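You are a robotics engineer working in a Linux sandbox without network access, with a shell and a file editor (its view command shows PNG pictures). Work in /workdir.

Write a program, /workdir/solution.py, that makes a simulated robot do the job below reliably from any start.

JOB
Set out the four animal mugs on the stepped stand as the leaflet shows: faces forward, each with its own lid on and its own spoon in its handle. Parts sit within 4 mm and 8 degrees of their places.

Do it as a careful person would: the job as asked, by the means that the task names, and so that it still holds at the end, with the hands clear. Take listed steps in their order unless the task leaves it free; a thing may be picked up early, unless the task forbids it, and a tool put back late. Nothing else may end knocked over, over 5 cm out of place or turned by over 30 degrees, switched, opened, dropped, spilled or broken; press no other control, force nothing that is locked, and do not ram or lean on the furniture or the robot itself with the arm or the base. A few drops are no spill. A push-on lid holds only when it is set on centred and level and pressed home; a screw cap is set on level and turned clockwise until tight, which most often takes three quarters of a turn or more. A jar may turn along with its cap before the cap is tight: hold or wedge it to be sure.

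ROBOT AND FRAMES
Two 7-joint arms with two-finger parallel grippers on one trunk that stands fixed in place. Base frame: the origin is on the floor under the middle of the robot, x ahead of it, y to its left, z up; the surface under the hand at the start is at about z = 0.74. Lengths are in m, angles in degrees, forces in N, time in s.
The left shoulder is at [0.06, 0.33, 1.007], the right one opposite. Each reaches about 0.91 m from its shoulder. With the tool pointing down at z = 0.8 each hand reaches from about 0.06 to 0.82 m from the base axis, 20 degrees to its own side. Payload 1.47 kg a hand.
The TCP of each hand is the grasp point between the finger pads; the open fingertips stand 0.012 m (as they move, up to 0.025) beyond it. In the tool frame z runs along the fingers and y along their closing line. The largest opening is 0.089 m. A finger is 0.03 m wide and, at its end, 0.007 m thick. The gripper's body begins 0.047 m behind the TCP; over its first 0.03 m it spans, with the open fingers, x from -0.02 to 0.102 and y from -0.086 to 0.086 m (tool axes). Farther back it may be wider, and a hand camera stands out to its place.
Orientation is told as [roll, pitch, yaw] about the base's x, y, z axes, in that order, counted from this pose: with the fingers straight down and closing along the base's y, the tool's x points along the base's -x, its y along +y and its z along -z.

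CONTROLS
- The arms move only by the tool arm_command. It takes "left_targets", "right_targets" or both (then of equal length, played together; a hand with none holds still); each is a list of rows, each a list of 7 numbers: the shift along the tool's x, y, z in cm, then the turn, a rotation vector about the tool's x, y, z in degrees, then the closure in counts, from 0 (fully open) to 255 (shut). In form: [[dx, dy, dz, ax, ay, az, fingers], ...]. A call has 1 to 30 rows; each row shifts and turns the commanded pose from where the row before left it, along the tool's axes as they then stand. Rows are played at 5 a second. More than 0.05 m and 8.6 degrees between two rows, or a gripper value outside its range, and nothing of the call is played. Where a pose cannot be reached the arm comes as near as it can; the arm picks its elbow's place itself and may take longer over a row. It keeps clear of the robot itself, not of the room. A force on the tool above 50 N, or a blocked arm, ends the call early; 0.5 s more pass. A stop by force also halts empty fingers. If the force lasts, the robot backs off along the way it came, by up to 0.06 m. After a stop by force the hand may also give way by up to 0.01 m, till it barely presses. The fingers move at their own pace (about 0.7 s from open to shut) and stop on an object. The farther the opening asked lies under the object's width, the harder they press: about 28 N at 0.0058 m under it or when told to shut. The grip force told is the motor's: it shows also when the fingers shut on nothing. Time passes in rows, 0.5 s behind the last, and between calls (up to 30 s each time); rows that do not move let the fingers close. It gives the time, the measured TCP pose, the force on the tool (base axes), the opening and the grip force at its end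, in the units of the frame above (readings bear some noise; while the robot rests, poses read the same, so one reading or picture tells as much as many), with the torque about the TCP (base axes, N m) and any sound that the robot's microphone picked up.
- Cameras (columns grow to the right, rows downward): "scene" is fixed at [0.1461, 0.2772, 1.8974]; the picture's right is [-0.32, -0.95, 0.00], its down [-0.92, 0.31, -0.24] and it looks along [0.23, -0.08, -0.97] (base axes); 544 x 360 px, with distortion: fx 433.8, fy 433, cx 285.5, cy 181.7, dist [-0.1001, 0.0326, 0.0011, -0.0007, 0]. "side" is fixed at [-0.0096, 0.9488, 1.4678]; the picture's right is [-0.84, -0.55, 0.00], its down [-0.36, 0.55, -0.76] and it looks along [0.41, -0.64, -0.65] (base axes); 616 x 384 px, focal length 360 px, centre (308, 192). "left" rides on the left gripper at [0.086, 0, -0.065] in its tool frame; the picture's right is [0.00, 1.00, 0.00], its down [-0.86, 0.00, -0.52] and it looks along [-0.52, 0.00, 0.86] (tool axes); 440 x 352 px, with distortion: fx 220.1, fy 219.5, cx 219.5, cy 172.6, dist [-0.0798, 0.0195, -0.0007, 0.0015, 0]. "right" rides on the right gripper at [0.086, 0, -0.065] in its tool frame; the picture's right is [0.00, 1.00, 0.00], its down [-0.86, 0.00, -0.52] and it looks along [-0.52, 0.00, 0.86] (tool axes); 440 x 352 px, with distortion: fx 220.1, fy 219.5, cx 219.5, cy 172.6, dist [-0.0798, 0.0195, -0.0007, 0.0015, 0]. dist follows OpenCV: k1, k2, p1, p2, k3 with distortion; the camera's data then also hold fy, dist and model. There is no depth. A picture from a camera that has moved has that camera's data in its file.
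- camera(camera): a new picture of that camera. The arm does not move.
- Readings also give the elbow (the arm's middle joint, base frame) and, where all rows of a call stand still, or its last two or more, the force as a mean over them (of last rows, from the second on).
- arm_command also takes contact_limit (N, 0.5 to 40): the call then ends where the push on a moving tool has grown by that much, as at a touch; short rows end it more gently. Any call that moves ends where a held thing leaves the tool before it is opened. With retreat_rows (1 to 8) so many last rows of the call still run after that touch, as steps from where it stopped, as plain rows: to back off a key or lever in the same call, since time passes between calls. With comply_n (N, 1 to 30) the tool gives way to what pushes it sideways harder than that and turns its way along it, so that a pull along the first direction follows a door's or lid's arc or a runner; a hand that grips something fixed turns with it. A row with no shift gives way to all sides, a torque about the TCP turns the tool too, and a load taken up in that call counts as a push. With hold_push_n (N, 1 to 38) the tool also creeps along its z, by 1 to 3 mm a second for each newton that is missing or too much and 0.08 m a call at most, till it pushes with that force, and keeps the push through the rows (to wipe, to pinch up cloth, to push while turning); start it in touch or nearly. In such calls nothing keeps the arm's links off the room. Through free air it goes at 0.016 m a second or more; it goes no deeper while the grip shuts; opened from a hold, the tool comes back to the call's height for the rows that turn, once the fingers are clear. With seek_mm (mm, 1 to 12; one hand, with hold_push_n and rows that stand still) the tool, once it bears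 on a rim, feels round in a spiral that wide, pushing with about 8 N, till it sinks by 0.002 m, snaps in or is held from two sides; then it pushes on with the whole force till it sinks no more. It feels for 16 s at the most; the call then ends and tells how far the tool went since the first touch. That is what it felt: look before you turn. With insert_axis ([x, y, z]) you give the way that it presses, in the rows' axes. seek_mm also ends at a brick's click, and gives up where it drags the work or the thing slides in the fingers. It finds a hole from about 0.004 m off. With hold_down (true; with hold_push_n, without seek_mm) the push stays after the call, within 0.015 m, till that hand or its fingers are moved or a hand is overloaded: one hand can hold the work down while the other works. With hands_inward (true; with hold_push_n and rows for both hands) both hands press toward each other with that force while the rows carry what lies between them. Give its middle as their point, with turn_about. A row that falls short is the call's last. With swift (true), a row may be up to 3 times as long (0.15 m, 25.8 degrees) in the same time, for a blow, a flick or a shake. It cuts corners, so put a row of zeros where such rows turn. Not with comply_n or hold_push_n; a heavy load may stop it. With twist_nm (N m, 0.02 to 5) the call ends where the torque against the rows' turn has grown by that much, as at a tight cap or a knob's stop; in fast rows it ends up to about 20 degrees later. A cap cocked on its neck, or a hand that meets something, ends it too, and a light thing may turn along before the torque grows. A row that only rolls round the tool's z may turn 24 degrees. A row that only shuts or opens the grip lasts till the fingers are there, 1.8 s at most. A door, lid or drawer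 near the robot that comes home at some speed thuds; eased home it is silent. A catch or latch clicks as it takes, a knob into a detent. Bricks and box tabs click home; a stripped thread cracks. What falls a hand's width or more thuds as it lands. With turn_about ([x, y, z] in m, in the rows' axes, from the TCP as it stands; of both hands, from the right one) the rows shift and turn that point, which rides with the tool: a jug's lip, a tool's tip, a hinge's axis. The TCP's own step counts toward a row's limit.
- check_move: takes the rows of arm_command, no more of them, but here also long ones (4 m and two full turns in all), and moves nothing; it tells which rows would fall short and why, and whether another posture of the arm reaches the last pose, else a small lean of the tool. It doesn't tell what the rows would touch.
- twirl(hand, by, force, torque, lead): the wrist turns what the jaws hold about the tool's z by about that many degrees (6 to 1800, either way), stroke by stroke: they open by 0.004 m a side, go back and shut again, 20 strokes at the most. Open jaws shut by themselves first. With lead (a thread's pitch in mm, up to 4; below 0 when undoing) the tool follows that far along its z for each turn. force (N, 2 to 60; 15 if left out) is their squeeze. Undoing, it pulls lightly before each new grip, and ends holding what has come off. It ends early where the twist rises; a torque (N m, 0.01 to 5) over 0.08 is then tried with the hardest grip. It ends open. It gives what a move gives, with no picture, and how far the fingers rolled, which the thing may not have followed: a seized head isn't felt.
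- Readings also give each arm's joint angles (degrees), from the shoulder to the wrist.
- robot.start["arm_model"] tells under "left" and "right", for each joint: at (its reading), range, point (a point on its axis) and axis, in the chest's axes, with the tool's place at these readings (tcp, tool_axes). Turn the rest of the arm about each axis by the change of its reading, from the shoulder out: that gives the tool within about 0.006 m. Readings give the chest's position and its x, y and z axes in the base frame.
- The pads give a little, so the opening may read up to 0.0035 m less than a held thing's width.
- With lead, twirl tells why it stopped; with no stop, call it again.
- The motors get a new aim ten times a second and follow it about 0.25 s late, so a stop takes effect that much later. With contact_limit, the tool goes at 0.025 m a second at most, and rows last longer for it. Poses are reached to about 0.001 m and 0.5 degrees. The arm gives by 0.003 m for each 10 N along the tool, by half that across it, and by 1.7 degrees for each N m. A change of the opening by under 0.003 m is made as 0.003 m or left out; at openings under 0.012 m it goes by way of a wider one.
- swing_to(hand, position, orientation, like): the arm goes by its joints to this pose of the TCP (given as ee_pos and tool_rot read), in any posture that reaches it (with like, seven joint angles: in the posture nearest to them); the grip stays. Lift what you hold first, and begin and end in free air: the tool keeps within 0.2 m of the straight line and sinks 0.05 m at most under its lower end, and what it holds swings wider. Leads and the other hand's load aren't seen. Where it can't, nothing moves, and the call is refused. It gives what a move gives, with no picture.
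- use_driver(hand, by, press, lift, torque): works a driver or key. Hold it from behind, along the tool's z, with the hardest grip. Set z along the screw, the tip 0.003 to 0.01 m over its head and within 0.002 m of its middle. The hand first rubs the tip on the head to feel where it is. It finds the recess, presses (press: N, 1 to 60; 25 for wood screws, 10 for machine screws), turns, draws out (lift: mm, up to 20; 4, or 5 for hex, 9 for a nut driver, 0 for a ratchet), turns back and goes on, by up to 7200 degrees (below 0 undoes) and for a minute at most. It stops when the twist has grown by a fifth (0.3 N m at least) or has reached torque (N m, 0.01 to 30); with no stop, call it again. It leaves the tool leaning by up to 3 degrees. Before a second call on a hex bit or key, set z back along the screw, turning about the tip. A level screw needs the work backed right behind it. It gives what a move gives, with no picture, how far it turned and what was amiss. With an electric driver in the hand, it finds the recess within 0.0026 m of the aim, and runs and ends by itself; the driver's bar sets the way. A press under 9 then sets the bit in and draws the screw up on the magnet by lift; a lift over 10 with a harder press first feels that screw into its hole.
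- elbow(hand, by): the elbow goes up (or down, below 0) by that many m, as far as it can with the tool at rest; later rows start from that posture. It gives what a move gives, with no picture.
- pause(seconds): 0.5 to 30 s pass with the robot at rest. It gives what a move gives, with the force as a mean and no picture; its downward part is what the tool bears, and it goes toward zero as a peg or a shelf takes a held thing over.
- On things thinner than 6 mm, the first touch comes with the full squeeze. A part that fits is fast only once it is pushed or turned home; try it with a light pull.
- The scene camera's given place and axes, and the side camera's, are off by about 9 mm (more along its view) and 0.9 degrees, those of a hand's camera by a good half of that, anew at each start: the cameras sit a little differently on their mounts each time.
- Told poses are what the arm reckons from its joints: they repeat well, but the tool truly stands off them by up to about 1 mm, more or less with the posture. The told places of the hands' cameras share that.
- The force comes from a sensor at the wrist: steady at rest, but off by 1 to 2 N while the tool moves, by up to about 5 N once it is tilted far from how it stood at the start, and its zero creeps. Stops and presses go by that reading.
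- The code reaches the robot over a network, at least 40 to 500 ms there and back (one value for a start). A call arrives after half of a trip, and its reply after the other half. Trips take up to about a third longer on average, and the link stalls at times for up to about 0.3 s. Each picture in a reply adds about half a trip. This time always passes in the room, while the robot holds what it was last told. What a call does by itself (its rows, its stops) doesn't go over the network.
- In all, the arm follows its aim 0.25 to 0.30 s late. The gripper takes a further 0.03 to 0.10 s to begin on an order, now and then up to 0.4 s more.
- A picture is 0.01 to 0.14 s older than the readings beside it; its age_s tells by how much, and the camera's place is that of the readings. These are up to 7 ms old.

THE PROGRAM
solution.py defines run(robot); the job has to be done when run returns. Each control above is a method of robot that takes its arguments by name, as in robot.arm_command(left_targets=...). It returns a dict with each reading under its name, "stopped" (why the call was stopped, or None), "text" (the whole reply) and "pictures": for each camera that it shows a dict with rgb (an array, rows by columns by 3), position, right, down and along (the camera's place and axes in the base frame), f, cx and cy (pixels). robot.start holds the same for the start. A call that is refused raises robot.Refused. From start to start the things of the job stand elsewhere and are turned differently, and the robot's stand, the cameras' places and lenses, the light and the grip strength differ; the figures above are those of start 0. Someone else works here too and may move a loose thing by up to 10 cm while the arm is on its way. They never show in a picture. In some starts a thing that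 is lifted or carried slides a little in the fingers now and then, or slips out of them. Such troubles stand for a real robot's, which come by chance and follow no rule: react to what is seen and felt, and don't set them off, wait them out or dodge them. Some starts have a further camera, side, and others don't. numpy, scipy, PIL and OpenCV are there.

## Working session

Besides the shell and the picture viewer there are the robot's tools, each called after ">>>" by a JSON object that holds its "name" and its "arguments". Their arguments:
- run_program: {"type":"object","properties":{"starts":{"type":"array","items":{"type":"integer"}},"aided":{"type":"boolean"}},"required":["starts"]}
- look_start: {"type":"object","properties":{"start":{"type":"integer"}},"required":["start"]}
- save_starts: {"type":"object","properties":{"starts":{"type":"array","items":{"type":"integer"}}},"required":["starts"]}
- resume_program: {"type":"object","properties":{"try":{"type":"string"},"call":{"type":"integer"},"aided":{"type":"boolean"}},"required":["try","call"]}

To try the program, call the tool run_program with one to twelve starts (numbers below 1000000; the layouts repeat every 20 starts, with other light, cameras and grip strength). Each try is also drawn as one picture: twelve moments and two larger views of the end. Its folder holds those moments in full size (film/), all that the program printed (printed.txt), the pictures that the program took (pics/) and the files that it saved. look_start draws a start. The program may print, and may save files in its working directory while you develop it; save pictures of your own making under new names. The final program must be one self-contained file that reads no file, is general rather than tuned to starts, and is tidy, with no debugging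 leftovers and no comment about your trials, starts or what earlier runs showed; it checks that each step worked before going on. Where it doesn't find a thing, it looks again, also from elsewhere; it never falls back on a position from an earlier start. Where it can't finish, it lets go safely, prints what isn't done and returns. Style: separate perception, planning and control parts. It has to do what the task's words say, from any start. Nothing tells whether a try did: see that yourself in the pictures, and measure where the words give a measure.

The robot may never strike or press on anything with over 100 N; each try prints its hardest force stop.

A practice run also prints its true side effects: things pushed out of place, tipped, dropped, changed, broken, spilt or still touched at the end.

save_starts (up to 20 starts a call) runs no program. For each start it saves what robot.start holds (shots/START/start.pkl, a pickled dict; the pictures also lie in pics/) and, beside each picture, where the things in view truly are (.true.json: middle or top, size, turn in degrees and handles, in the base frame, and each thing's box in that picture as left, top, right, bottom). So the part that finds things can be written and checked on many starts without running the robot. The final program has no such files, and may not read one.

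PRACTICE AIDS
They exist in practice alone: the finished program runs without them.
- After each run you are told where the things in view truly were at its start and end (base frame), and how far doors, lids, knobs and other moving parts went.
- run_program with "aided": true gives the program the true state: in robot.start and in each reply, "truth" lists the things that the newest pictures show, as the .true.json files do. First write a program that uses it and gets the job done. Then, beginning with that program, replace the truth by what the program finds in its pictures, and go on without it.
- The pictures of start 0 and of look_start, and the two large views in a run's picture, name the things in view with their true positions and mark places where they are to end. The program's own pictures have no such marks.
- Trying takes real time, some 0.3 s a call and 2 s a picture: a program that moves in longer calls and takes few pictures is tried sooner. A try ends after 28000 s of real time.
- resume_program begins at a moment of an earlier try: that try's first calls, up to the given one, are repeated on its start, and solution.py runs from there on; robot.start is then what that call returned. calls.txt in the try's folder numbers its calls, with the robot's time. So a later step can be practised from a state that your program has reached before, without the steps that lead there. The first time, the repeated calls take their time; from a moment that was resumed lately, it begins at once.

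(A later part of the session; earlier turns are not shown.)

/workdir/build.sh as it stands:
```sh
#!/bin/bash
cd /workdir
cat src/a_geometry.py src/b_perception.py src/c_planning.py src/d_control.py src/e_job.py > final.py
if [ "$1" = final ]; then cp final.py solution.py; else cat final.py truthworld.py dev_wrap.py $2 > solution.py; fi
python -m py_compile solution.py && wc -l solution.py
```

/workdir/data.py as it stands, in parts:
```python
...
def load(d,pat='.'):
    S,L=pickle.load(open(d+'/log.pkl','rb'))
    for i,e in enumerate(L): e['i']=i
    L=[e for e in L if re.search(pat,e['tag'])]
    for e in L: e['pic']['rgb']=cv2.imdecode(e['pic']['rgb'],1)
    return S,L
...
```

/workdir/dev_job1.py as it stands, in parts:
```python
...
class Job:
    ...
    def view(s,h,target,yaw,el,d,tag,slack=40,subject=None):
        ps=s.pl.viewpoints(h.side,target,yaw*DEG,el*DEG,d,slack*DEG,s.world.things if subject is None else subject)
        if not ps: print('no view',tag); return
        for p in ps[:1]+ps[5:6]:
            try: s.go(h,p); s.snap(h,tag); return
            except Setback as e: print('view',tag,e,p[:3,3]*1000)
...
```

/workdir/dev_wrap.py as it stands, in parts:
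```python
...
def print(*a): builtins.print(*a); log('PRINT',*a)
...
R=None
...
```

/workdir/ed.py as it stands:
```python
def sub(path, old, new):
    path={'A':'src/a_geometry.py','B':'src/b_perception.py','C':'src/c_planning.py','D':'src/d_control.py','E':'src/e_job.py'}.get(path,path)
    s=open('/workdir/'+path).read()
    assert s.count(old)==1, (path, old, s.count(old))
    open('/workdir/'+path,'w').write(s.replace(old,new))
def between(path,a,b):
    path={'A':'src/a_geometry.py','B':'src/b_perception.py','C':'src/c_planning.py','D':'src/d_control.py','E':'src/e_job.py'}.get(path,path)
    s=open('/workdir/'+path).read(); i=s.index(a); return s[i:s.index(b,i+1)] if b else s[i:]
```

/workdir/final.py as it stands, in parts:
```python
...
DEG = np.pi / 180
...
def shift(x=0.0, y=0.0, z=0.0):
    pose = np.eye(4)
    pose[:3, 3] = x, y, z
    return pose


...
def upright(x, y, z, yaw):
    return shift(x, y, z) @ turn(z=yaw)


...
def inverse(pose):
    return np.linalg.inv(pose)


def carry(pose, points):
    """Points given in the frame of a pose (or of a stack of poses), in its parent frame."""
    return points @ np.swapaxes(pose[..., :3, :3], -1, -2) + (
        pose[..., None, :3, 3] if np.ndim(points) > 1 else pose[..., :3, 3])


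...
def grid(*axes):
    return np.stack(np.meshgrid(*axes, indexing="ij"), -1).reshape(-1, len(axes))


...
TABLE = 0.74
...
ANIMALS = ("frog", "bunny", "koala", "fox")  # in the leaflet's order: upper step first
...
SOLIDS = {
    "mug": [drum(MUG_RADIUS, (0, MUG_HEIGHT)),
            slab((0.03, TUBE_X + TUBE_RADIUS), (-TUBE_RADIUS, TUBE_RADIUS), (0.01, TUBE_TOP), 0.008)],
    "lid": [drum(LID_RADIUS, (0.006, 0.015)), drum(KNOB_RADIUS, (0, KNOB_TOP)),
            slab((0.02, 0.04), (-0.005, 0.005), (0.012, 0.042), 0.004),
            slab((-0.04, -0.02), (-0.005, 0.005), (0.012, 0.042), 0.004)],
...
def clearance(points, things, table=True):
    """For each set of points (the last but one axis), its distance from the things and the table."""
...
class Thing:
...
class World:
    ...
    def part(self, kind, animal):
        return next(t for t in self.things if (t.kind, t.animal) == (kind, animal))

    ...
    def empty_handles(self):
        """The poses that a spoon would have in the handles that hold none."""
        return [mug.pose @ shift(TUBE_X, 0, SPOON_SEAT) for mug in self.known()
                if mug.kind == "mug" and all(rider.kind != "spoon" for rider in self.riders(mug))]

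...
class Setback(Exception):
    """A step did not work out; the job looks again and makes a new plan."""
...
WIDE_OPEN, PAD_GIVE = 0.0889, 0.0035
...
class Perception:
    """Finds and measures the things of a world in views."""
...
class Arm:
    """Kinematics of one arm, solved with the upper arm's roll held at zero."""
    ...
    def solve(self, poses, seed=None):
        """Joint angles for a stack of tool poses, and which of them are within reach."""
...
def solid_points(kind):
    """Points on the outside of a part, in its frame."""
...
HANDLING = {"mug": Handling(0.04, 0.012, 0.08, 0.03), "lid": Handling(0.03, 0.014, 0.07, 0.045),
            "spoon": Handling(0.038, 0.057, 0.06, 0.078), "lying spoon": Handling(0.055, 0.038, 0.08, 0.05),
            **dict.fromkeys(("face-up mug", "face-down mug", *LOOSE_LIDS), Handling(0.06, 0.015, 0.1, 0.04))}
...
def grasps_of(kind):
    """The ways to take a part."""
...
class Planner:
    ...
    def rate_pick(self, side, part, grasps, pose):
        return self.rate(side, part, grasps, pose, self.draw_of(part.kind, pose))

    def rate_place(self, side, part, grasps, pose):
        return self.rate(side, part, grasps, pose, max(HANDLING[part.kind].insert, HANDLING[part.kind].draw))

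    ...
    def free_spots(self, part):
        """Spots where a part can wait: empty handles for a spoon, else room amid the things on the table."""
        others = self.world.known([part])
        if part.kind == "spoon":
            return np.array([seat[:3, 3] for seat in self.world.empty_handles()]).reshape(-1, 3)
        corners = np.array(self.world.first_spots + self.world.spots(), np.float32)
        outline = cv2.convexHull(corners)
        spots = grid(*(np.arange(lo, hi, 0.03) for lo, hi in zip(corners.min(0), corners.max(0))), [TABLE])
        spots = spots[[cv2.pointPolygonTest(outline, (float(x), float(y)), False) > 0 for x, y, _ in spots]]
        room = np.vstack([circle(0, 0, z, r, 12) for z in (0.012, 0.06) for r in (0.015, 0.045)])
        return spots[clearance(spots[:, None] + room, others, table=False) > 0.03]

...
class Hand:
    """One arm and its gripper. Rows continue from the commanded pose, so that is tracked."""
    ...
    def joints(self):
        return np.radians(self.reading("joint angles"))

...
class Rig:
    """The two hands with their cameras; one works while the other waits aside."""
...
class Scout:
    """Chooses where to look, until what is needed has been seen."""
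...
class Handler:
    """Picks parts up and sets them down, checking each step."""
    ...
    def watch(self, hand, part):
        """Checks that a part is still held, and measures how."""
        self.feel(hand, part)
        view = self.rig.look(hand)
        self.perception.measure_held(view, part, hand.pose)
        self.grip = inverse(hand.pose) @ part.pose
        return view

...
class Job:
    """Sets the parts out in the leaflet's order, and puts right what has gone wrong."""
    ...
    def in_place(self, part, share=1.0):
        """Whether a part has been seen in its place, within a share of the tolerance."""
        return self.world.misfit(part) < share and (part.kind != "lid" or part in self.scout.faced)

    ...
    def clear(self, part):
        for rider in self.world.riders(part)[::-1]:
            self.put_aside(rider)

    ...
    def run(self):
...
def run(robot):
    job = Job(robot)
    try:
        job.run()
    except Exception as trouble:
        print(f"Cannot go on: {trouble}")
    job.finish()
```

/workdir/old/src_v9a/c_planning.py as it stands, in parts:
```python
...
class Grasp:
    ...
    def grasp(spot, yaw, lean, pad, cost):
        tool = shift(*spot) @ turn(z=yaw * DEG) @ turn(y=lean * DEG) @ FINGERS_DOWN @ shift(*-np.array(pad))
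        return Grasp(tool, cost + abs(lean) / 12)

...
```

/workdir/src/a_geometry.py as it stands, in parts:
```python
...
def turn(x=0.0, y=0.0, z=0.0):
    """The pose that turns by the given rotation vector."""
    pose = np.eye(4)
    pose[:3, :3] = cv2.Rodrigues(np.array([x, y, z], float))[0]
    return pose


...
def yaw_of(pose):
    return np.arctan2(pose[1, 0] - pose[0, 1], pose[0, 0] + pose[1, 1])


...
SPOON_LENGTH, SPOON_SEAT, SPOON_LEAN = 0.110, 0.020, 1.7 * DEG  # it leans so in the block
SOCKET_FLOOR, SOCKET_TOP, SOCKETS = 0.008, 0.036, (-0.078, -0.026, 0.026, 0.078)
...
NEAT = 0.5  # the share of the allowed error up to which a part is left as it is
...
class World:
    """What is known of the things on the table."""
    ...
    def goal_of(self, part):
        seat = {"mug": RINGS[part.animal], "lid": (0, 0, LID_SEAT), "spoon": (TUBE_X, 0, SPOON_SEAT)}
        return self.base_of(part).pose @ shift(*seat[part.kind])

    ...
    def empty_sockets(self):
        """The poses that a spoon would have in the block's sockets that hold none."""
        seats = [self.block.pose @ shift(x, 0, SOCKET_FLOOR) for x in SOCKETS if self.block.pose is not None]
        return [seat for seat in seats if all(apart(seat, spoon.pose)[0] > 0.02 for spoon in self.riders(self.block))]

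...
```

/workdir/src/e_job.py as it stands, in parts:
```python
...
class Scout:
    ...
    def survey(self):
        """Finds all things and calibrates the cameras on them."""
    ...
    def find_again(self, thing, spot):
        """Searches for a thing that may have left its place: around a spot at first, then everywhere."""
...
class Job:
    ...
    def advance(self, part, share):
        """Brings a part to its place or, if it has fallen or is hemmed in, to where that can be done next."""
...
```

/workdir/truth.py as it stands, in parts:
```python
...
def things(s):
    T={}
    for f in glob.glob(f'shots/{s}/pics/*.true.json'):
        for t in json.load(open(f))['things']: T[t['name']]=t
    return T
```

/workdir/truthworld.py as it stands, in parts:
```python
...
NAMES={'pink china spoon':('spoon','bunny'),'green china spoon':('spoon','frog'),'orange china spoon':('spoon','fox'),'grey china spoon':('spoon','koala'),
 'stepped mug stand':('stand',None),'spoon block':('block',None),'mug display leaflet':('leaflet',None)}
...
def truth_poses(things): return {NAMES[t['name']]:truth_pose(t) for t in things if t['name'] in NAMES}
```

```bash
cd /workdir && cat data.py | head -30; cat t_plan.py | head -40; python - <<'EOF'
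from pv import *
import pickle,glob,json
for s in range(20):
    T={}
    for f in glob.glob(f'shots/{s}/pics/*.true.json'):
        d=json.load(open(f)); d=d if isinstance(d,list) else d.get('things',d)
        for t in d: T[t['name']]=t
    P=M.truth_poses(T.values())
    f=lambda k: '%4d %4d %4d'%(*(1000*P[k][:2,3]),np.degrees(M.yaw_of(P[k]))) if k in P else '      -       '
    print('%2d'%s,'st',f(('stand',None)),'bl',f(('block',None)),'lf',f(('leaflet',None)),'mugs',' |'.join(f(('mug',a))[:9] for a in M.ANIMALS),'lids',' |'.join(f(('lid',a))[:9] for a in M.ANIMALS))
EOF
```

```text
import pickle,glob,cv2,numpy as np,re
from sheet import sheet
from logs import label
def exe(*fs):
    import __main__
    for f in fs: exec(compile(open(f).read(),f,'exec'),__main__.__dict__)
DIRS=sorted(glob.glob('runs/009_*')+glob.glob('runs/01[01]_*'))
def load(d,pat='.'):
    S,L=pickle.load(open(d+'/log.pkl','rb'))
    for i,e in enumerate(L): e['i']=i
    L=[e for e in L if re.search(pat,e['tag'])]
    for e in L: e['pic']['rgb']=cv2.imdecode(e['pic']['rgb'],1)
    return S,L
def sn(d): return int(d.split('start')[1])
np.set_printoptions(precision=2,suppress=True,linewidth=200)
import pickle,time,sys
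for f in ['src/a_geometry.py','src/c_planning.py','truthworld.py']: exec(compile(open(f).read(),f,'exec'))
from truth import things
for s in map(int,sys.argv[1:]):
    S=pickle.load(open(f'shots/{s}/start.pkl','rb')); P=truth_poses(things(s).values())
    W=World([[0.06,0.33,1.007],[0.06,-0.33,1.007]])
    for t in W.things: t.pose=P.get((t.kind,t.animal))
    arms={h:Arm(S['arm_model'][h],np.array(S['chest position'])) for h in('left','right')}
    pl=Planner(W,arms); out=[]; t0=time.time()
    for part in W.parts:
        for k in range(3):
            goal=W.goal_of(part)
            try: tr=pl.transfer(part,goal)
            except Setback as e: out.append(f'{part}:FAIL'); part.pose=goal; break
            g=tr.grasp.tool@FINGERS_DOWN; e=Rotation.from_matrix(g[:3,:3]).as_euler('xyz',degrees=True)
            H=HANDLING[part.kind]; a=shift(z=0.02)@part.pose@tr.grasp.tool; b=shift(z=H.hover)@tr.goal@tr.grasp.tool
            pts=np.vstack([hand_points(H.width),carry(inverse(tr.grasp.tool),solid_points(part.kind))])
            try:
                r=pl.route(tr.side,a,arms[tr.side].solve(a[None])[0][0],b,pts,[part]); rs=f'{len(r)}h{max(c[0][2,3] for c in r):.2f}'
            except Setback as ex: rs='NOROUTE'
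            out.append(f"{part.animal[:3]}{part.kind[0]}:{tr.side[0]}{e[2]:.0f}/{e[1]:.0f}({tr.cost:.1f},{rs})"+('' if tr.goal is goal else 'RELAY'))
            part.pose=tr.goal
            if tr.goal is goal: break
    print(s,f'{time.time()-t0:.0f}s',' '.join(out),flush=True)
 0 st  390  209  -89 bl  490  -90  -90 lf  638  248  -84 mugs  599  576 | 294  502 | 316  701 | 454  495 lids  262  -33 | 303 -253 | 655  -25 | 387 -134
 1 st  403  190    4 bl  488  -66  -93 lf  640  110  -90 mugs  527  630 | 299  501 | 332  670 | 552  423 lids  267  -25 | 393 -208 | 386  -18 | 579  -38
 2 st  377  200  -92 bl  551 -118  -82 lf  668  182  -90 mugs  447  703 | 289  457 | 306  611 | 457  485 lids  280  -33 | 403 -236 | 581   80 | 390 -125
 3 st  385  160  -90 bl  448 -123 -101 lf  657   74  -92 mugs  433  556 | 274  403 | 287  523 | 569  380 lids  323 -111 | 573   27 | 298 -252 | 563  -89
 4 st  448  255  -92 bl  525  -65  -73 lf  636  268  -84 mugs  498  664 | 320  516 | 288  710 | 479  495 lids  252    6 | 399 -205 | 373    4 | 266 -130
 5 st  526  309 -174 bl  545   41  -90 lf       -        mugs  538  752 | 438  555 | 383  730 | 612  557 lids  447   69 | 562 -203 | 697   49 | 394  -68
 6 st  562  244  -11 bl  647  -54  -99 lf  752  227  -91 mugs  670  618 | 386  531 | 429  723 | 527  564 lids  371   31 | 497 -113 | 541   24 | 376  -85
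 7 st  435  260  -90 bl  557  -43  -77 lf  681  203  -92 mugs  553  603 | 396  482 | 408  642 | 535  492 lids  328   14 | 437  -74 | 443   29 | 331 -107
 8 st  407  249   88 bl  578    5  -89 lf  715  119  -94 mugs  523  664 | 483  538 | 347  646 | 626  436 lids  307   17 | 470  -30 | 618  249 | 509 -240
 9 st  491  306 -174 bl  550   39 -109 lf  681  302  -91 mugs  513  689 | 264  358 | 315  669 | 574  521 lids  278   80 | 424  -72 | 396   44 | 314  -56
10 st  558  202  -92 bl  730 -111  -74 lf       -        mugs  780  527 | 736  365 | 563  541 | 618  667 lids  522  -13 | 601 -122 | 519 -271 | 491 -131
11 st  413  151  -90 bl  508 -160  -89 lf  588  198 -100 mugs  530  521 | 314  453 | 351  594 | 415  417 lids  268  -66 | 316 -305 | 416 -114 | 298 -182
12 st  383  203  -91 bl  490  -90  -90 lf  664  263  -85 mugs  451  682 | 384  491 | 246  677 | 547  477 lids  260 -142 | 579  117 | 371  -26 | 375 -151
13 st  461  162    5 bl  568 -147  -97 lf  688  147 -102 mugs  543  566 | 385  502 | 396  648 | 531  403 lids  317  -37 | 432 -278 | 449  -58 | 380 -165
14 st  482  203  -94 bl  526  -99  -73 lf  638   99  -90 mugs  435  701 | 312  424 | 473  504 | 598  439 lids  275  -13 | 416 -273 | 401  -30 | 288 -271
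15 st  429  178   -7 bl  476 -124  -88 lf  614  177  -92 mugs  437  613 | 324  411 | 298  585 | 523  388 lids  589 -133 | 305 -311 | 281  -20 | 370 -141
16 st  401  299  -80 bl  606   73 -100 lf  716  194  -90 mugs  499  725 | 625  573 | 399  572 | 617  364 lids  408   58 | 446  -76 | 432 -203 | 320  -94
17 st  485  210  -90 bl  587  -92  -88 lf  670  191  -85 mugs  626  657 | 375  481 | 419  652 | 558  506 lids  515 -302 | 491 -144 | 474  -29 | 384 -268
18 st  380  202  -87 bl  456  -83  -78 lf       -        mugs  545  632 | 318  474 | 314  642 | 466  482 lids  282 -245 | 577  252 | 307  -58 | 572 -167
19 st  397  163  -89 bl  561  -48  -89 lf  643  -27  -89 mugs  452  616 | 372  425 | 317  579 | 542  447 lids  326  -60 | 434 -220 | 463 -102 | 322 -202
```

```bash
cd /workdir && cat > dry.py <<'EOF'
# offline dry run of the job's logic and planning on made-up layouts; perception and contact are faked
import pickle,glob,sys,time,os
exec(compile(open('final.py').read(),'final.py','exec'))
np.set_printoptions(precision=0,suppress=True,linewidth=200)
if not os.path.exists('layouts.pkl'):
    L={}
    for d in sorted(glob.glob('runs/02[7-9]_*')+glob.glob('runs/044_*')):
        S,log=pickle.load(open(d+'/log.pkl','rb')); e=next(e for e in log if ':' in e['tag'])
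        L[int(d.split('start')[1])%20]=({k:v for k,v in S.items() if k not in('pictures','truth')},{k:v for k,v in e['belief'].items() if v is not None and k[0]!='arm base'})
    pickle.dump(L,open('layouts.pkl','wb'))
L=pickle.load(open('layouts.pkl','rb'))
def foot(t):
    P=carry(t.pose,solid_points(t.kind)) if t.kind in('mug','lid') else None
    if P is None: P=np.vstack([carry(t.pose@f,grid(*[np.linspace(-h,h,2+int(h/.01)) for h in half])) for f,half,_ in SOLIDS[t.kind]])
    return P
def make(seed,J=0.05):
    r=np.random.default_rng(seed); k=list(L)[r.integers(len(L))]; S,B=L[k]; G=shift(*r.uniform(-.03,.03,2))
    while True:
        T={}
        for key in [('leaflet',None),('carton',None),('stand',None),('block',None)]+[(a,b) for a in('mug','lid') for b in ANIMALS]:
            if key not in B: continue
            for n in range(60):
                P=G@B[key]
                if key[0] not in('leaflet','carton'):
                    yaw={'stand':r.choice([-90,-90,0,90,180])+r.uniform(-12,12),'block':r.uniform(-110,-70)}.get(key[0],r.uniform(0,360))
                    P=upright(*(P[:2,3]+r.uniform(-J,J,2)*(1+n/30)),TABLE,yaw*DEG)
                t=Thing(*key,P); F=foot(t)
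                if key[0] in('leaflet','carton') or (clearance(F[None],list(T.values()),table=False)[0]>0.02 and F[:,0].min()>min(v[0,3] for v in B.values())-0.05): break
            else: break
            T[key]=t
        else: break
        G=shift(*r.uniform(-.03,.03,2))
    P={k:t.pose for k,t in T.items()}
    for a in ANIMALS: P['spoon',a]=P['block',None]@inverse(B['block',None])@B['spoon',a]
    return k,S,P
EV=[]
class FakeHand(Hand):
    def __init__(s,robot,side):
        s.robot,s.side,s.reply,s.parked=robot,side,robot.start,False; s._p=Hand.pose.fget(s); s._j=Hand.joints.fget(s); s._w=WIDE_OPEN; s.aim=s._p
        s.arm=Arm(robot.start['arm_model'][side],np.array(robot.start['chest position'])); s.arm.limits=np.radians(robot.start['arm_model'][side]['range']); s.arm.limits[3,0]=max(s.arm.limits[3,0],15*DEG)
    pose=property(lambda s:s._p); joints=property(lambda s:s._j); width=property(lambda s:s._w)
    def settle(s): pass
    def set_opening(s,o): s._w=o or s.robot.job.handler.grasp.width
    def slide(s,goal,stride=0.03,touch=None,rest=True):
        s.parked=False; j,ok=s.arm.solve(goal[None],s._j)
        if not ok[0]: EV.append('SHORT'); raise Setback('fell short')
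        s._p=s.aim=goal; s._j=j[0]; return False
    def swing(s,goal,joints): s.parked=False; s._p=s.aim=goal; s._j=joints
Hand0=Hand; Hand=FakeHand
class V: pass
Rig.look=lambda s,h: V()
for n in 'measure shows recognise'.split(): setattr(Perception,n,lambda s,views,*a,**k: bool(views))
for n in 'belies measure_held measure_mouth measure_nudge measure_knock calibrate find_fallen'.split(): setattr(Perception,n,lambda *a,**k: False)
_lf=Scout.look_at_face
def _lf2(s,part,h,d,pitch=0.,behind=False):
    v=_lf(s,part,h,d,pitch,behind)
    for x in v: x.behind=behind
    if not v: EV.append(f'noview {part}')
    return v
Scout.look_at_face=_lf2
mark_strengths=lambda view,lid,o:[0 if view.behind else 1.2]
def _lower(s,hand,part,goal):
    aim=goal@inverse(part.pose)@hand.aim; hand.slide(shift(z=HANDLING[part.kind].insert)@aim); hand.slide(aim); s.watch(hand,part); return True
Handler.lower=_lower
_tr=Planner.transfer
def _tr2(s,part,goals,h):
    r=_tr(s,part,goals,h)
    if not any(r.goal is g for g in goals): EV.append(f'relay {part}')
    elif r.cost>9: EV.append(f'cost{r.cost:.0f} {part}')
    return r
Planner.transfer=_tr2
_ad=Job.advance
def _ad2(s,part,share):
    try: _ad(s,part,share)
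    except Setback as e: EV.append(f'[{part}: {e}]'); raise
Job.advance=_ad2
Scout.find_again=lambda *a: None
class Rb: Refused=Exception
def dry(S,P):
    rb=Rb(); rb.start=S; job=rb.job=Job(rb); EV.clear(); done=[]
    def fm(s,views,spot=None):
        if not done:
            for t in s.world.things:
                if (t.kind,t.animal) in P: t.pose=P[t.kind,t.animal]
            done.append(1)
    Perception.find_missing=fm; Scout.comb=lambda *a: None
    try: job.run()
    except Setback as e: EV.append(f'END {e}')
    return job
if __name__=='__main__':
    for seed in (range(int(sys.argv[1]),int(sys.argv[2]),int(sys.argv[3])) if len(sys.argv)==4 else map(int,sys.argv[1].split(','))):
        k,S,P=make(seed); t0=time.time(); job=dry(S,P); bad=[str(p) for p in job.world.parts if not job.in_place(p)]
        st=P['stand',None]; ev=collections.Counter(EV)
        print(seed,f'L{k}',np.r_[1000*st[:2,3],yaw_of(st)/DEG],f'{time.time()-t0:.0f}s','BAD '+str(bad) if bad else 'ok','; '.join(f'{e}'+(f' x{n}' if n>1 else '') for e,n in ev.items()),flush=True)
EOF
export OMP_NUM_THREADS=1 OPENBLAS_NUM_THREADS=1; timeout 300 python dry.py 0 6 1 2>&1 | cut -c1-300
```

```text
Traceback (most recent call last):
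  File "/workdir/dry.py", line 92, in <module>
    k,S,P=make(seed); t0=time.time(); job=dry(S,P); bad=[str(p) for p in job.world.parts if not job.in_place(p)]
                                          ~~~^^^^^
  File "/workdir/dry.py", line 80, in dry
    rb=Rb(); rb.start=S; job=rb.job=Job(rb); EV.clear(); done=[]
                                    ~~~^^^^
  File "final.py", line 2240, in __init__
    self.rig = Rig(robot)
               ~~~^^^^^^^
  File "final.py", line 1830, in __init__
    self.hands = {side: Hand(robot, side) for side in ("left", "right")}
                        ~~~~^^^^^^^^^^^^^
  File "/workdir/dry.py", line 39, in __init__
    s.robot,s.side,s.reply,s.parked=robot,side,robot.start,False; s._p=Hand.pose.fget(s); s._j=Hand.joints.fget(s); s._w=WIDE_OPEN; s.aim=s._p
                                                                       ~~~~~~~~~~~~~~^^^
  File "/workdir/dry.py", line 41, in <lambda>
    pose=property(lambda s:s._p); joints=property(lambda s:s._j); width=property(lambda s:s._w)
                           ^^^^
AttributeError: 'FakeHand' object has no attribute '_p'
```

```bash
cd /workdir && sed -i 's/s._p=Hand.pose.fget(s); s._j=Hand.joints.fget(s)/s._p=Hand0.pose.fget(s); s._j=Hand0.joints.fget(s)/' dry.py && export OMP_NUM_THREADS=1 OPENBLAS_NUM_THREADS=1; timeout 300 python dry.py 0 6 1 2>&1 | cut -c1-300
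```

```text
0 L10 [578. 165. -88.] 14s ok 
1 L15 [439. 186.  79.] 15s ok 
2 L2 [384. 207. -92.] 14s ok 
3 L2 [358. 184. -88.] 14s ok 
4 L0 [421. 205. 170.] 13s ok 
5 L19 [416. 184. -80.] 13s ok 
```

```bash
cd /workdir && export OMP_NUM_THREADS=1 OPENBLAS_NUM_THREADS=1; (timeout 560 python dry.py 6 200 2 > dry_a.txt 2>&1 &); timeout 560 python dry.py 7 200 2 > dry_b.txt 2>&1; sleep 2; cat dry_a.txt dry_b.txt | wc -l; cat dry_a.txt dry_b.txt | grep -v "ok $" | cut -c1-330
```

```text
77
32 L10 [591. 159.  92.] 26s BAD ['fox spoon'] relay koala spoon; [fox spoon: no way to bring the fox spoon to its place] x18
13 L10 [632. 178.  12.] 15s ok relay frog spoon; cost10 bunny spoon; relay fox spoon
33 L10 [579. 248. -97.] 13s ok cost10 bunny spoon
63 L15 [446. 139.   0.] 16s ok [bunny lid: no clear way for the left hand] x2
```

```bash
cd /workdir && export OMP_NUM_THREADS=1 OPENBLAS_NUM_THREADS=1; cat > t_x.py <<'EOF'
from dry import *
k,S,P=make(32); job=dry(S,P); w=job.world; pl=job.rig.planner; sp=w.part('spoon','fox'); G=grasps_of('spoon')
print('block',1000*w.block.pose[:2,3],yaw_of(w.block.pose)/DEG,'spoon',1000*sp.pose[:3,3],'goal',1000*w.goal_of(sp)[:3,3],'leaflet',1000*w.leaflet.pose[:2,3])
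np.set_printoptions(precision=0,linewidth=220)
for s in pl.arms:
    print(s,'pick ',pl.rate_pick(s,sp,G,sp.pose)); print(s,'place',pl.rate_place(s,sp,G,w.goal_of(sp)))
    for seat in w.empty_sockets(): print('   socket',1000*seat[:2,3],min(pl.rate_pick(s,sp,G,seat@turn(z=a*DEG)).min() for a in range(0,360,60)))
print([round(np.degrees(np.arcsin(g.tool[0,2]))) for g in G])
k,S,P=make(63); job=dry(S,P); print(1000*P['lid','bunny'][:2,3],1000*P['leaflet',None][:2,3],job.attempts.values())
EOF
python t_x.py
```

```text
block [ 719. -158.] -106.39146474359346 spoon [ 711. -183.  748.] goal [647. 130. 784.] leaflet [816.  93.]
left pick  [inf inf inf inf inf inf inf inf inf inf inf inf inf inf inf inf inf inf inf inf inf inf inf inf inf inf inf inf inf inf]
left place [ 1.  1.  0.  2.  1. inf  2.  1.  0.  2.  0.  1.  1.  3. inf  1.  0.  1.  1.  2.  3.  1.  0.  1.  0.  2.  1.  1. inf  0.]
   socket [741. -83.] 0.0
   socket [ 726. -133.] 0.0
   socket [ 696. -233.] 0.247807567944631
right pick  [ 0.  0.  1.  0. inf  0. inf  0.  0.  0.  2.  0. inf  0. inf  0.  1.  0. inf  0. inf  0.  0.  0.  2.  0. inf  0. inf  0.]
right place [inf inf inf inf  2. inf  1. inf inf inf inf inf  1. inf  1. inf inf inf  2. inf  1. inf inf inf inf inf  1. inf  3. inf]
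   socket [741. -83.] 0.0
   socket [ 726. -133.] 0.0
   socket [ 696. -233.] 0.0
[0, -12, 12, -24, 24, -36, 36, -6, 6, -18, 18, -30, 30, -44, 44, 0, 12, -12, 24, -24, 36, -36, 6, -6, 18, -18, 30, -30, 44, -44]
[ 286. -325.] [644. 159.] dict_values([1, 1, 1, 1, 1, 3, 1, 1, 1, 1, 1, 1])
```

```bash
cd /workdir && export OMP_NUM_THREADS=1 OPENBLAS_NUM_THREADS=1; cat > t_x.py <<'EOF'
from ed import *
sub('C','''        """Spots where a part can wait: empty handles for a spoon, else room amid the things on the table."""
''','''        """Spots where a part can wait: empty handles and sockets for a spoon, else room amid the things."""
''')
sub('C','''            return np.array([seat[:3, 3] for seat in self.world.empty_handles()]).reshape(-1, 3)
''','''            return np.reshape([seat[:3, 3] for seat in self.world.empty_handles() + self.world.empty_sockets()], (-1, 3))
''')
sub('dry.py','''    P={k:t.pose for k,t in T.items()}
''','''    if seed>=1000:  # things pushed up against others
        for key in [list(T)[i] for i in r.choice(np.arange(len(T)-8,len(T)),3,replace=False)]:
            best=None
            for n in range(12):
                a=r.uniform(0,2*np.pi); t=Thing(*key,shift(*(r.uniform(.04,.1)*np.array([np.cos(a),np.sin(a)])))@T[key].pose); F=foot(t)
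                g=clearance(F[None],[v for q,v in T.items() if q!=key],table=False)[0]
                if g>0.004 and F[:,0].min()>min(v[0,3] for v in B.values())-0.05 and (best is None or g<best[0]): best=g,t
            if best: T[key]=best[1]
    P={k:t.pose for k,t in T.items()}
''')
EOF
python t_x.py; ./build.sh; awk 'length>120{print FILENAME": "FNR}' final.py; python dry.py 32,13 | cut -c1-250;  (timeout 500 python dry.py 1000 1200 2 > dry_a.txt 2>&1 &); timeout 500 python dry.py 1001 1200 2 > dry_b.txt 2>&1; sleep 2; cat dry_a.txt dry_b.txt | wc -l; cat dry_a.txt dry_b.txt | grep -v "ok $" | cut -c1-330
```

```text
2479 solution.py
final.py: 1603
32 L10 [591. 159.  92.] 18s ok relay koala spoon; relay fox spoon
13 L10 [632. 178.  12.] 18s ok relay frog spoon; cost10 bunny spoon; relay fox spoon
63
1002 L18 [357. 268.  88.] 16s ok relay bunny mug
1018 L10 [608. 282.  84.] 54s BAD ['frog mug', 'frog lid', 'frog spoon', 'fox spoon'] [frog mug: no way to take the frog mug] x18; relay bunny spoon; relay koala spoon; [fox spoon: no way to bring the fox spoon to its place] x18
1022 L10 [612. 196. -86.] 27s BAD ['frog spoon', 'fox spoon'] [frog spoon: there is no place for the frog spoon] x6; [fox spoon: no way to take the fox spoon] x12; [frog spoon: no way to take the frog spoon] x11
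1038 L14 [421. 213.  82.] 16s ok [fox lid: no clear way for the left hand] x3
1025 L0 [413. 140. 174.] 16s ok relay frog mug
1031 L10 [611. 193. 171.] 21s ok relay fox lid; relay fox spoon
1041 L10 [587. 262. -94.] 15s ok cost11 frog spoon
```

```bash
cd /workdir && export OMP_NUM_THREADS=1 OPENBLAS_NUM_THREADS=1; cat > t_x.py <<'EOF'
from dry import *
np.set_printoptions(precision=0,linewidth=220)
for seed in (1018,1022):
    k,S,P=make(seed); job=dry(S,P); w=job.world; pl=job.rig.planner
    print(seed,{f'{a} {b}':np.r_[1000*p[:2,3],yaw_of(p)/DEG].round().tolist() for (a,b),p in P.items() if a in('block','leaflet','carton','stand','mug')})
    for sp in w.parts:
        if not job.in_place(sp) and job.attempts[sp]:
            G=grasps_of(sp.kind); print(sp,1000*sp.pose[:3,3])
            for s in pl.arms:
                tools=sp.pose@np.array([g.tool for g in G]); reach=pl.arms[s].solve(tools)[1].sum()
                print('  ',s,'reach',reach,'pick',np.isfinite(pl.rate_pick(s,sp,G,sp.pose)).sum(),'place',np.isfinite(pl.rate_place(s,sp,G,w.goal_of(sp))).sum())
for k in (10,6,5): print(k,{f'{a} {b}':np.r_[1000*p[:2,3],yaw_of(p)/DEG].round().tolist() for (a,b),p in L[k][1].items() if a in('block','leaflet','carton','stand')})
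EOF
python t_x.py
```

```text
1018 {'leaflet None': [822.0, 116.0, -93.0], 'carton None': [1075.0, 431.0, -101.0], 'stand None': [608.0, 282.0, 84.0], 'block None': [749.0, -47.0, -97.0], 'mug frog': [897.0, 561.0, -121.0], 'mug bunny': [839.0, 425.0, 87.0], 'mug koala': [545.0, 609.0, -114.0], 'mug fox': [599.0, 665.0, 162.0]}
frog mug [897. 561. 740.]
   left reach 0 pick 0 place 125
   right reach 0 pick 0 place 4
fox spoon [746. -73. 748.]
   left reach 0 pick 0 place 29
   right reach 14 pick 14 place 2
1022 {'leaflet None': [850.0, 99.0, -93.0], 'carton None': [1103.0, 414.0, -101.0], 'stand None': [612.0, 196.0, -86.0], 'block None': [761.0, -99.0, -78.0], 'mug frog': [771.0, 521.0, -37.0], 'mug bunny': [781.0, 396.0, 159.0], 'mug koala': [618.0, 528.0, 20.0], 'mug fox': [642.0, 661.0, -20.0]}
frog spoon [ 776. -176.  748.]
   left reach 0 pick 0 place 16
   right reach 0 pick 0 place 6
fox spoon [ 766. -125.  748.]
   left reach 0 pick 0 place 29
   right reach 0 pick 0 place 9
10 {'stand None': [558.0, 202.0, -92.0], 'block None': [730.0, -111.0, -74.0], 'leaflet None': [825.0, 94.0, -93.0], 'carton None': [1078.0, 408.0, -101.0]}
6 {'stand None': [563.0, 243.0, -11.0], 'block None': [646.0, -55.0, -99.0], 'leaflet None': [754.0, 227.0, -91.0], 'carton None': [779.0, 703.0, -93.0]}
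5 {'stand None': [526.0, 308.0, -174.0], 'block None': [545.0, 40.0, -90.0], 'leaflet None': [748.0, 321.0, -81.0], 'carton None': [779.0, 753.0, -93.0]}
```

```bash
cd /workdir && export OMP_NUM_THREADS=1 OPENBLAS_NUM_THREADS=1; cat > t_x.py <<'EOF'
from dry import *
S=L[10][0]; print(S['arm_model']['right']['range'][3])
w=World([]); 
for lim in (32,24,16):
    arms={s:Arm(S['arm_model'][s],np.array(S['chest position'])) for s in('left','right')}
    for a in arms.values(): a.limits[3,0]=lim*DEG
    pl=Planner(w,arms); out=[]
    for kind,z,yaws in (('spoon',SOCKET_FLOOR,(-110,-90,-74)),('mug',0,(0,45,90)),('lid',0,(0,45,90))):
        t=Thing(kind,'frog'); G=grasps_of(kind)
        for yaw in yaws:
            for x in np.arange(.95,.6,-.004):
                p=upright(x,-.18,TABLE+z,yaw*DEG)@turn(x=SPOON_LEAN*(kind=='spoon'))
                if np.isfinite(pl.rate_pick('right',t,G,p)).any(): break
            out.append(f'{kind}{yaw}:{1000*np.hypot(x-.06,.15):.0f}')
    print(lim,*out)
EOF
python t_x.py; grep -h -E "(spoon|mug) (left|right)" runs/044_start6310/dev.txt | cut -c1-90; cat runs/0[2-4]*/dev.txt | grep -c "fell short"; grep -l "fell short" runs/0[2-4]*/dev.txt
```

```text
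[-3.0, 181.0]
32 spoon-110:800 spoon-90:741 spoon-74:722 mug0:851 mug45:847 mug90:832 lid0:847 lid45:847 lid90:796
24 spoon-110:804 spoon-90:745 spoon-74:726 mug0:851 mug45:851 mug90:836 lid0:851 lid45:851 lid90:800
16 spoon-110:804 spoon-90:745 spoon-74:726 mug0:851 mug45:851 mug90:836 lid0:851 lid45:851 lid90:800
frog mug left grasp[  0.  24. 180.] w0.073 cost3.0 t 129.8
bunny mug left grasp[  0.   0. 180.] w0.073 cost0.0 t 167.8
koala mug left grasp[  0.   0. 140.] w0.073 cost0.7 t 195.3
fox mug left grasp[  0.   0. 140.] w0.073 cost0.7 t 231.4
frog spoon right grasp[0. 6. 0.] w0.0063 cost4.4 t 511.5
bunny spoon left grasp[  0. -30.   0.] w0.0063 cost4.0 t 556.9
koala spoon left grasp[  0. -18.   0.] w0.0063 cost2.0 t 610.0
fox spoon right grasp[  0. -12. 180.] w0.0063 cost4.3 t 665.6
5
runs/033_start386/dev.txt
runs/043_start420/dev.txt
```

```bash
cd /workdir && cat > t_x.py <<'EOF'
from ed import *
sub('C','''            return np.reshape([seat[:3, 3] for seat in self.world.empty_handles() + self.world.empty_sockets()], (-1, 3))
''','''            return np.reshape(self.world.empty_handles() + self.world.empty_sockets(), (-1, 4, 4))[:, :3, 3]
''')
EOF
python t_x.py; ./build.sh; sed -n '/^SLIP frog/,+22p' runs/043_start429/dev.txt | sed 's/  */ /g' | cut -c1-130 | head -24; echo; sed -n '/^SLIP bunny/,+20p' runs/043_start426/dev.txt | sed 's/  */ /g' | cut -c1-130 | head -22; grep -h LANDED runs/043*/dev.txt | tr '\n' ' '; sed -n 305,329p src/b_perception.py
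```

```text
2479 solution.py
SLIP frog mug n86 p19 [514.8 364. 914.8]
 SETBACK move n94 p19: the frog mug was not as expected
 n101 p21 measure frog mug FAIL m0.04 d[0. 0. 0.] err[-273.6 171.7 -20. -136.1] TILT15
 n101 p21 choose frog mug [1.03, 0.84, 0.83] none
 n101 p21 find_missing(2) still missing: ['frog mug']
 n101 p21 choose frog face-up mug [1.06, 0.86, 0.81] none
 n101 p21 choose frog face-down mug [1.07, 0.85, 0.84] m0.38
 n101 p21 FIND_AGAIN frog mug OTHER WAY UP
LANDED [('frog mug', [0.522, 0.353, 0.811], 15)]
 n109 p23 measure stand ok m0.69 d[-0.2 -0. 0. ] err[ 0.3 -0.9 0. 0.3]
 n109 p23 measure frog face-down mug FAIL m0.12 d[0. 0. 0.] dc[ 3.8 10.6 -17.8] dh[ -9.6 87. -56.5] tilt15
 SETBACK study n109 p23: the frog face-down mug was not as expected
 n118 p25 measure stand ok m0.79 d[ 0.2 0.1 -0. ] err[ 0.5 -0.7 0. 0.3]
 n118 p25 measure frog face-down mug FAIL m0.20 d[0. 0. 0.] dc[ 3.8 10.6 -17.8] dh[ -9.6 87. -56.5] tilt15
 n118 p25 choose frog mug [1.16, 0.87, 0.82] m0.33
 n118 p25 find_missing(2) still missing: []
 n118 p25 FIND_AGAIN frog face-down mug OTHER WAY UP
frog mug left grasp[ 0. 0. -170.] w0.073 cost0.7 t 221.5
 n121 p26 measure stand ok m0.80 d[ 0.1 -0.1 0. ] err[ 0.6 -0.8 0. 0.3]
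 n121 p26 measure frog mug FAIL m0.30 d[-0.1 -0.1 0. ] err[-5.3 3.9 4. -3.1] TILT15
 SETBACK move n121 p26: the frog mug was not as expected
 n130 p28 measure stand ok m0.80 d[-0.2 -0.1 -0. ] err[ 0.5 -0.9 0. 0.3]
 n130 p28 measure frog mug FAIL m0.31 d[ 0. 0.2 -0. ] err[-5.3 4.1 4. -3.1] TILT15

SLIP bunny mug n232 p51 [479.3 338.5 924.4]
 SETBACK move n239 p51: the bunny mug was not as expected
 n247 p53 measure bunny mug FAIL m0.02 d[0. 0. 0.] err[ 50.7 230. -60. -133.6] TILT7
 n247 p53 choose bunny mug [1.19, 0.76, 0.66] m0.45
 n247 p53 find_missing(2) still missing: []
 n247 p53 FIND_AGAIN bunny mug d[204.5 119. 62. 0. -0. 133.4] err[-3.9 -0.2 2. -0.2] TILT7
LANDED [('bunny mug', [0.45, 0.308, 0.843], 7)]
bunny mug left grasp[ 0. 0. 180.] w0.073 cost0.5 t 383.4
 n250 p54 measure stand ok m0.70 d[ 0.2 -0.2 0. ] err[ 0.8 -0.6 0. -0.1]
 n250 p54 measure bunny mug ok m0.43 d[-2.3 -0.7 -0.7] err[-6.2 -1. 2. -0.9] TILT7
 n253 p55 measure stand ok m0.53 d[-0.1 -0.2 0. ] err[ 0.7 -0.8 0. -0.1]
 n253 p55 measure bunny mug FAIL m0.26 d[-0.2 -0.1 0. ] err[-6.4 -1.1 2. -0.9] TILT7
 SETBACK move n255 p55: the bunny mug was not as expected
 n263 p57 measure stand ok m0.81 d[-0.2 0.8 -0. ] err[ 0.5 0. 0. -0.1]
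 n263 p57 measure bunny mug ok m0.47 d[ 5.5 4.2 -2.1] err[-0.8 3.1 2. -3. ] TILT7
 n263 p57 find_missing(2) still missing: []
 n263 p57 FIND_AGAIN bunny mug d[ 5.5 4.2 0. 0. 0. -2.1] err[-0.8 3.1 2. -3. ] TILT7
bunny mug left grasp[ 0. 0. 180.] w0.073 cost2.0 t 408.3
 n266 p58 measure stand ok m0.72 d[ 0.3 -0.6 0. ] err[ 0.8 -0.6 0. -0.1]
 n266 p58 measure bunny mug ok m0.43 d[-2.7 -4.3 2.3] err[-3.7 -1.1 2. -0.8] TILT7
 n269 p59 measure stand ok m0.54 d[-0.1 -0. 0. ] err[ 0.7 -0.6 0. -0.1]
LANDED [('frog mug', [0.575, 0.288, 0.776], 0)] LANDED [('koala mug', [0.304, 0.179, 0.796], 95)] LANDED [('fox mug', [0.344, 0.506, 0.769], 91)] LANDED [('frog mug', [0.402, 0.086, 0.842], 0)] LANDED [('bunny mug', [0.441, 0.236, 0.838], 0)] LANDED [('koala mug', [0.303, 0.148, 0.794], 91)] LANDED [('frog mug', [0.553, 0.459, 0.769], 91)] LANDED [('bunny mug', [0.45, 0.308, 0.843], 7)] LANDED [('koala mug', [0.534, 0.402, 0.793], 91)] LANDED [('fox mug', [0.539, 0.314, 0.834], 89)] LANDED [('frog mug', [0.522, 0.353, 0.811], 15)] LANDED [('bunny mug', [0.421, 0.451, 0.779], 110)] LANDED [('koala mug', [0.392, 0.361, 0.795], 82)] LANDED [('koala mug', [0.28, 0.382, 0.793], 91)] LANDED [('bunny mug', [0.37, 0.478, 0.776], 180)] LANDED [('koala mug', [0.435, 0.491, 0.776], 0)]     toll = 0.002 if min(turns) < 0 else 0
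    start, found = thing.pose, []
    for angle in turns:
        thing.pose = start @ turn(z=angle * DEG)
        scores = edge_scores(views, thing, others, offsets) - 0.035 * np.linalg.norm(offsets, axis=1) / doubt
        found.append((scores.max() - toll * abs(angle), shift(*offsets[scores.argmax()]) @ thing.pose))
    thing.pose = max(found, key=lambda pair: pair[0])[1]


# How far a pose may be off, as shifts along and turns about the thing's own axes.
STANDING = np.array([0.01, 0.01, 1e-5, 1e-5, 1e-5, 20 * DEG])
LOOSE = np.array([0.01, 0.01, 0.01, 20 * DEG, 20 * DEG, 10 * DEG])
PROPPED = np.array([0.003, 0.003, 0.002, 3 * DEG, 3 * DEG, 5 * DEG])
UNTURNED = np.array([0.002, 0.002, 1e-5, 1e-5, 1e-5, 1e-5])
NUDGED = np.array([0.002, 0.0003, 1e-5, 1e-5, 1e-5, 3 * DEG])
HELD = np.array([0.002, 0.002, 0.004, 1.5 * DEG, 1.5 * DEG, 5 * DEG])
HELD_EDGE_ON = np.array([1e-5, 0.001, 1e-5, 1 * DEG, 1e-5, 1e-5])
MOUNT_PLAY = np.array([0.005, 0.005, 0.005, 0.6 * DEG, 0.6 * DEG, 0.6 * DEG])


def fit(views, doubts, others=(), cameras=(), reaches=(2.5, 2, 1.5, 1.5), pivot=np.zeros(3)):
    """Refines the poses of things, and the mounts of the given cameras, on the edges in the views.

    `doubts` tells for each thing how far its pose may be off, as a shift and a turn about the pivot.
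    """
```

```bash
cd /workdir && rm -rf old/src_v9c && cp -r src old/src_v9c && sed -e "s/^_SORTS=.*/_SORTS=('mug',); _P=1.0; _RANGE=(0.25,0.97); _GATHER=True/" dev_slip.py > dev_gather.py && cat >> dev_gather.py <<'EOF'
def _jr3(self):
    self.scout.survey()
    for part in self.world.parts[:4]:
        try: self.advance(part,NEAT)
        except Astray as e:
            self.scout.find_again(e.thing,e.spot)
            if part.pose is None:   # keep clear of it
                t=[t for n,t in R.truth.items() if NAMES.get(n)==('mug',part.animal)][0]
                self.world.part('face-up mug',part.animal).pose=shift(*t['centre'])@shift(z=-.037)
        except Setback: pass
Job.run=_jr3
Scout.mind_neighbours=lambda *a: None
EOF
./build.sh dev dev_gather.py; cat cases.py; cat t_loose.py
```

```text
2530 solution.py
from pv import *
import re
def cases(prefixes):
    out=[]
    for d in sorted(sum([glob.glob('runs/'+p+'*') for p in prefixes],[])):
        for l in open(d+'/dev.txt'):
            m=re.match(r'CASE (\w+) (\w+) (\d+) (\d+) (\d+) (\[.*\]) (\S+)',l)
            if m: out.append(dict(d=d,animal=m[1],kind=m[2],p=[int(m[i]) for i in (3,4,5)],centre=np.array(eval(m[6])),tilt=float(m[7])))
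    return out
def load(c):
    es=[entry(c['d'],i) for i in range(c['p'][0],c['p'][2])]; vs=[view_of(e) for e in es]; n=c['p'][1]-c['p'][0]
    w=bworld(es[-1]); P=M.Perception(w); P.table=np.array([[w.stand.pose[0,3]-.19,-.35],[w.stand.pose[0,3]-.19,.8],[.95,.8],[.95,-.35]],np.float32)
    return w,P,vs[:n],vs[n:]
from cases import *
for i,c in enumerate(cases(sys.argv[1:])):
    w,P,far,near=load(c); part=w.part('lid',c['animal']); t0=time.time(); s=''
    hp=P.hiding_places(far,part); ds=[int(1000*np.linalg.norm(b-c['centre'])) for b in hp]; t1=time.time()
    ok=P.find_loose_lid(near,part,hp[next((j for j,d in enumerate(ds) if d<55),0)]); 
    if ok:
        lid=w.stand_in(part); T=lid.pose@(M.FALLEN[lid.kind][1] if lid.kind in M.FALLEN else np.eye(4))
        s+=f" {lid.kind} m{P.match(near,lid):.2f} d{1000*np.linalg.norm(M.carry(T,np.array([0,0,.022 if c['animal']=='bunny' else .018]))-c['centre']):.0f} t{M.tilt_of(T)/M.DEG:.0f}/{c['tilt']:.0f}"
    print(i,c['animal'],ds[:1] if ds[0]<55 else ds,s,f"{time.time()-t1:.0f}s",end='; ')
```

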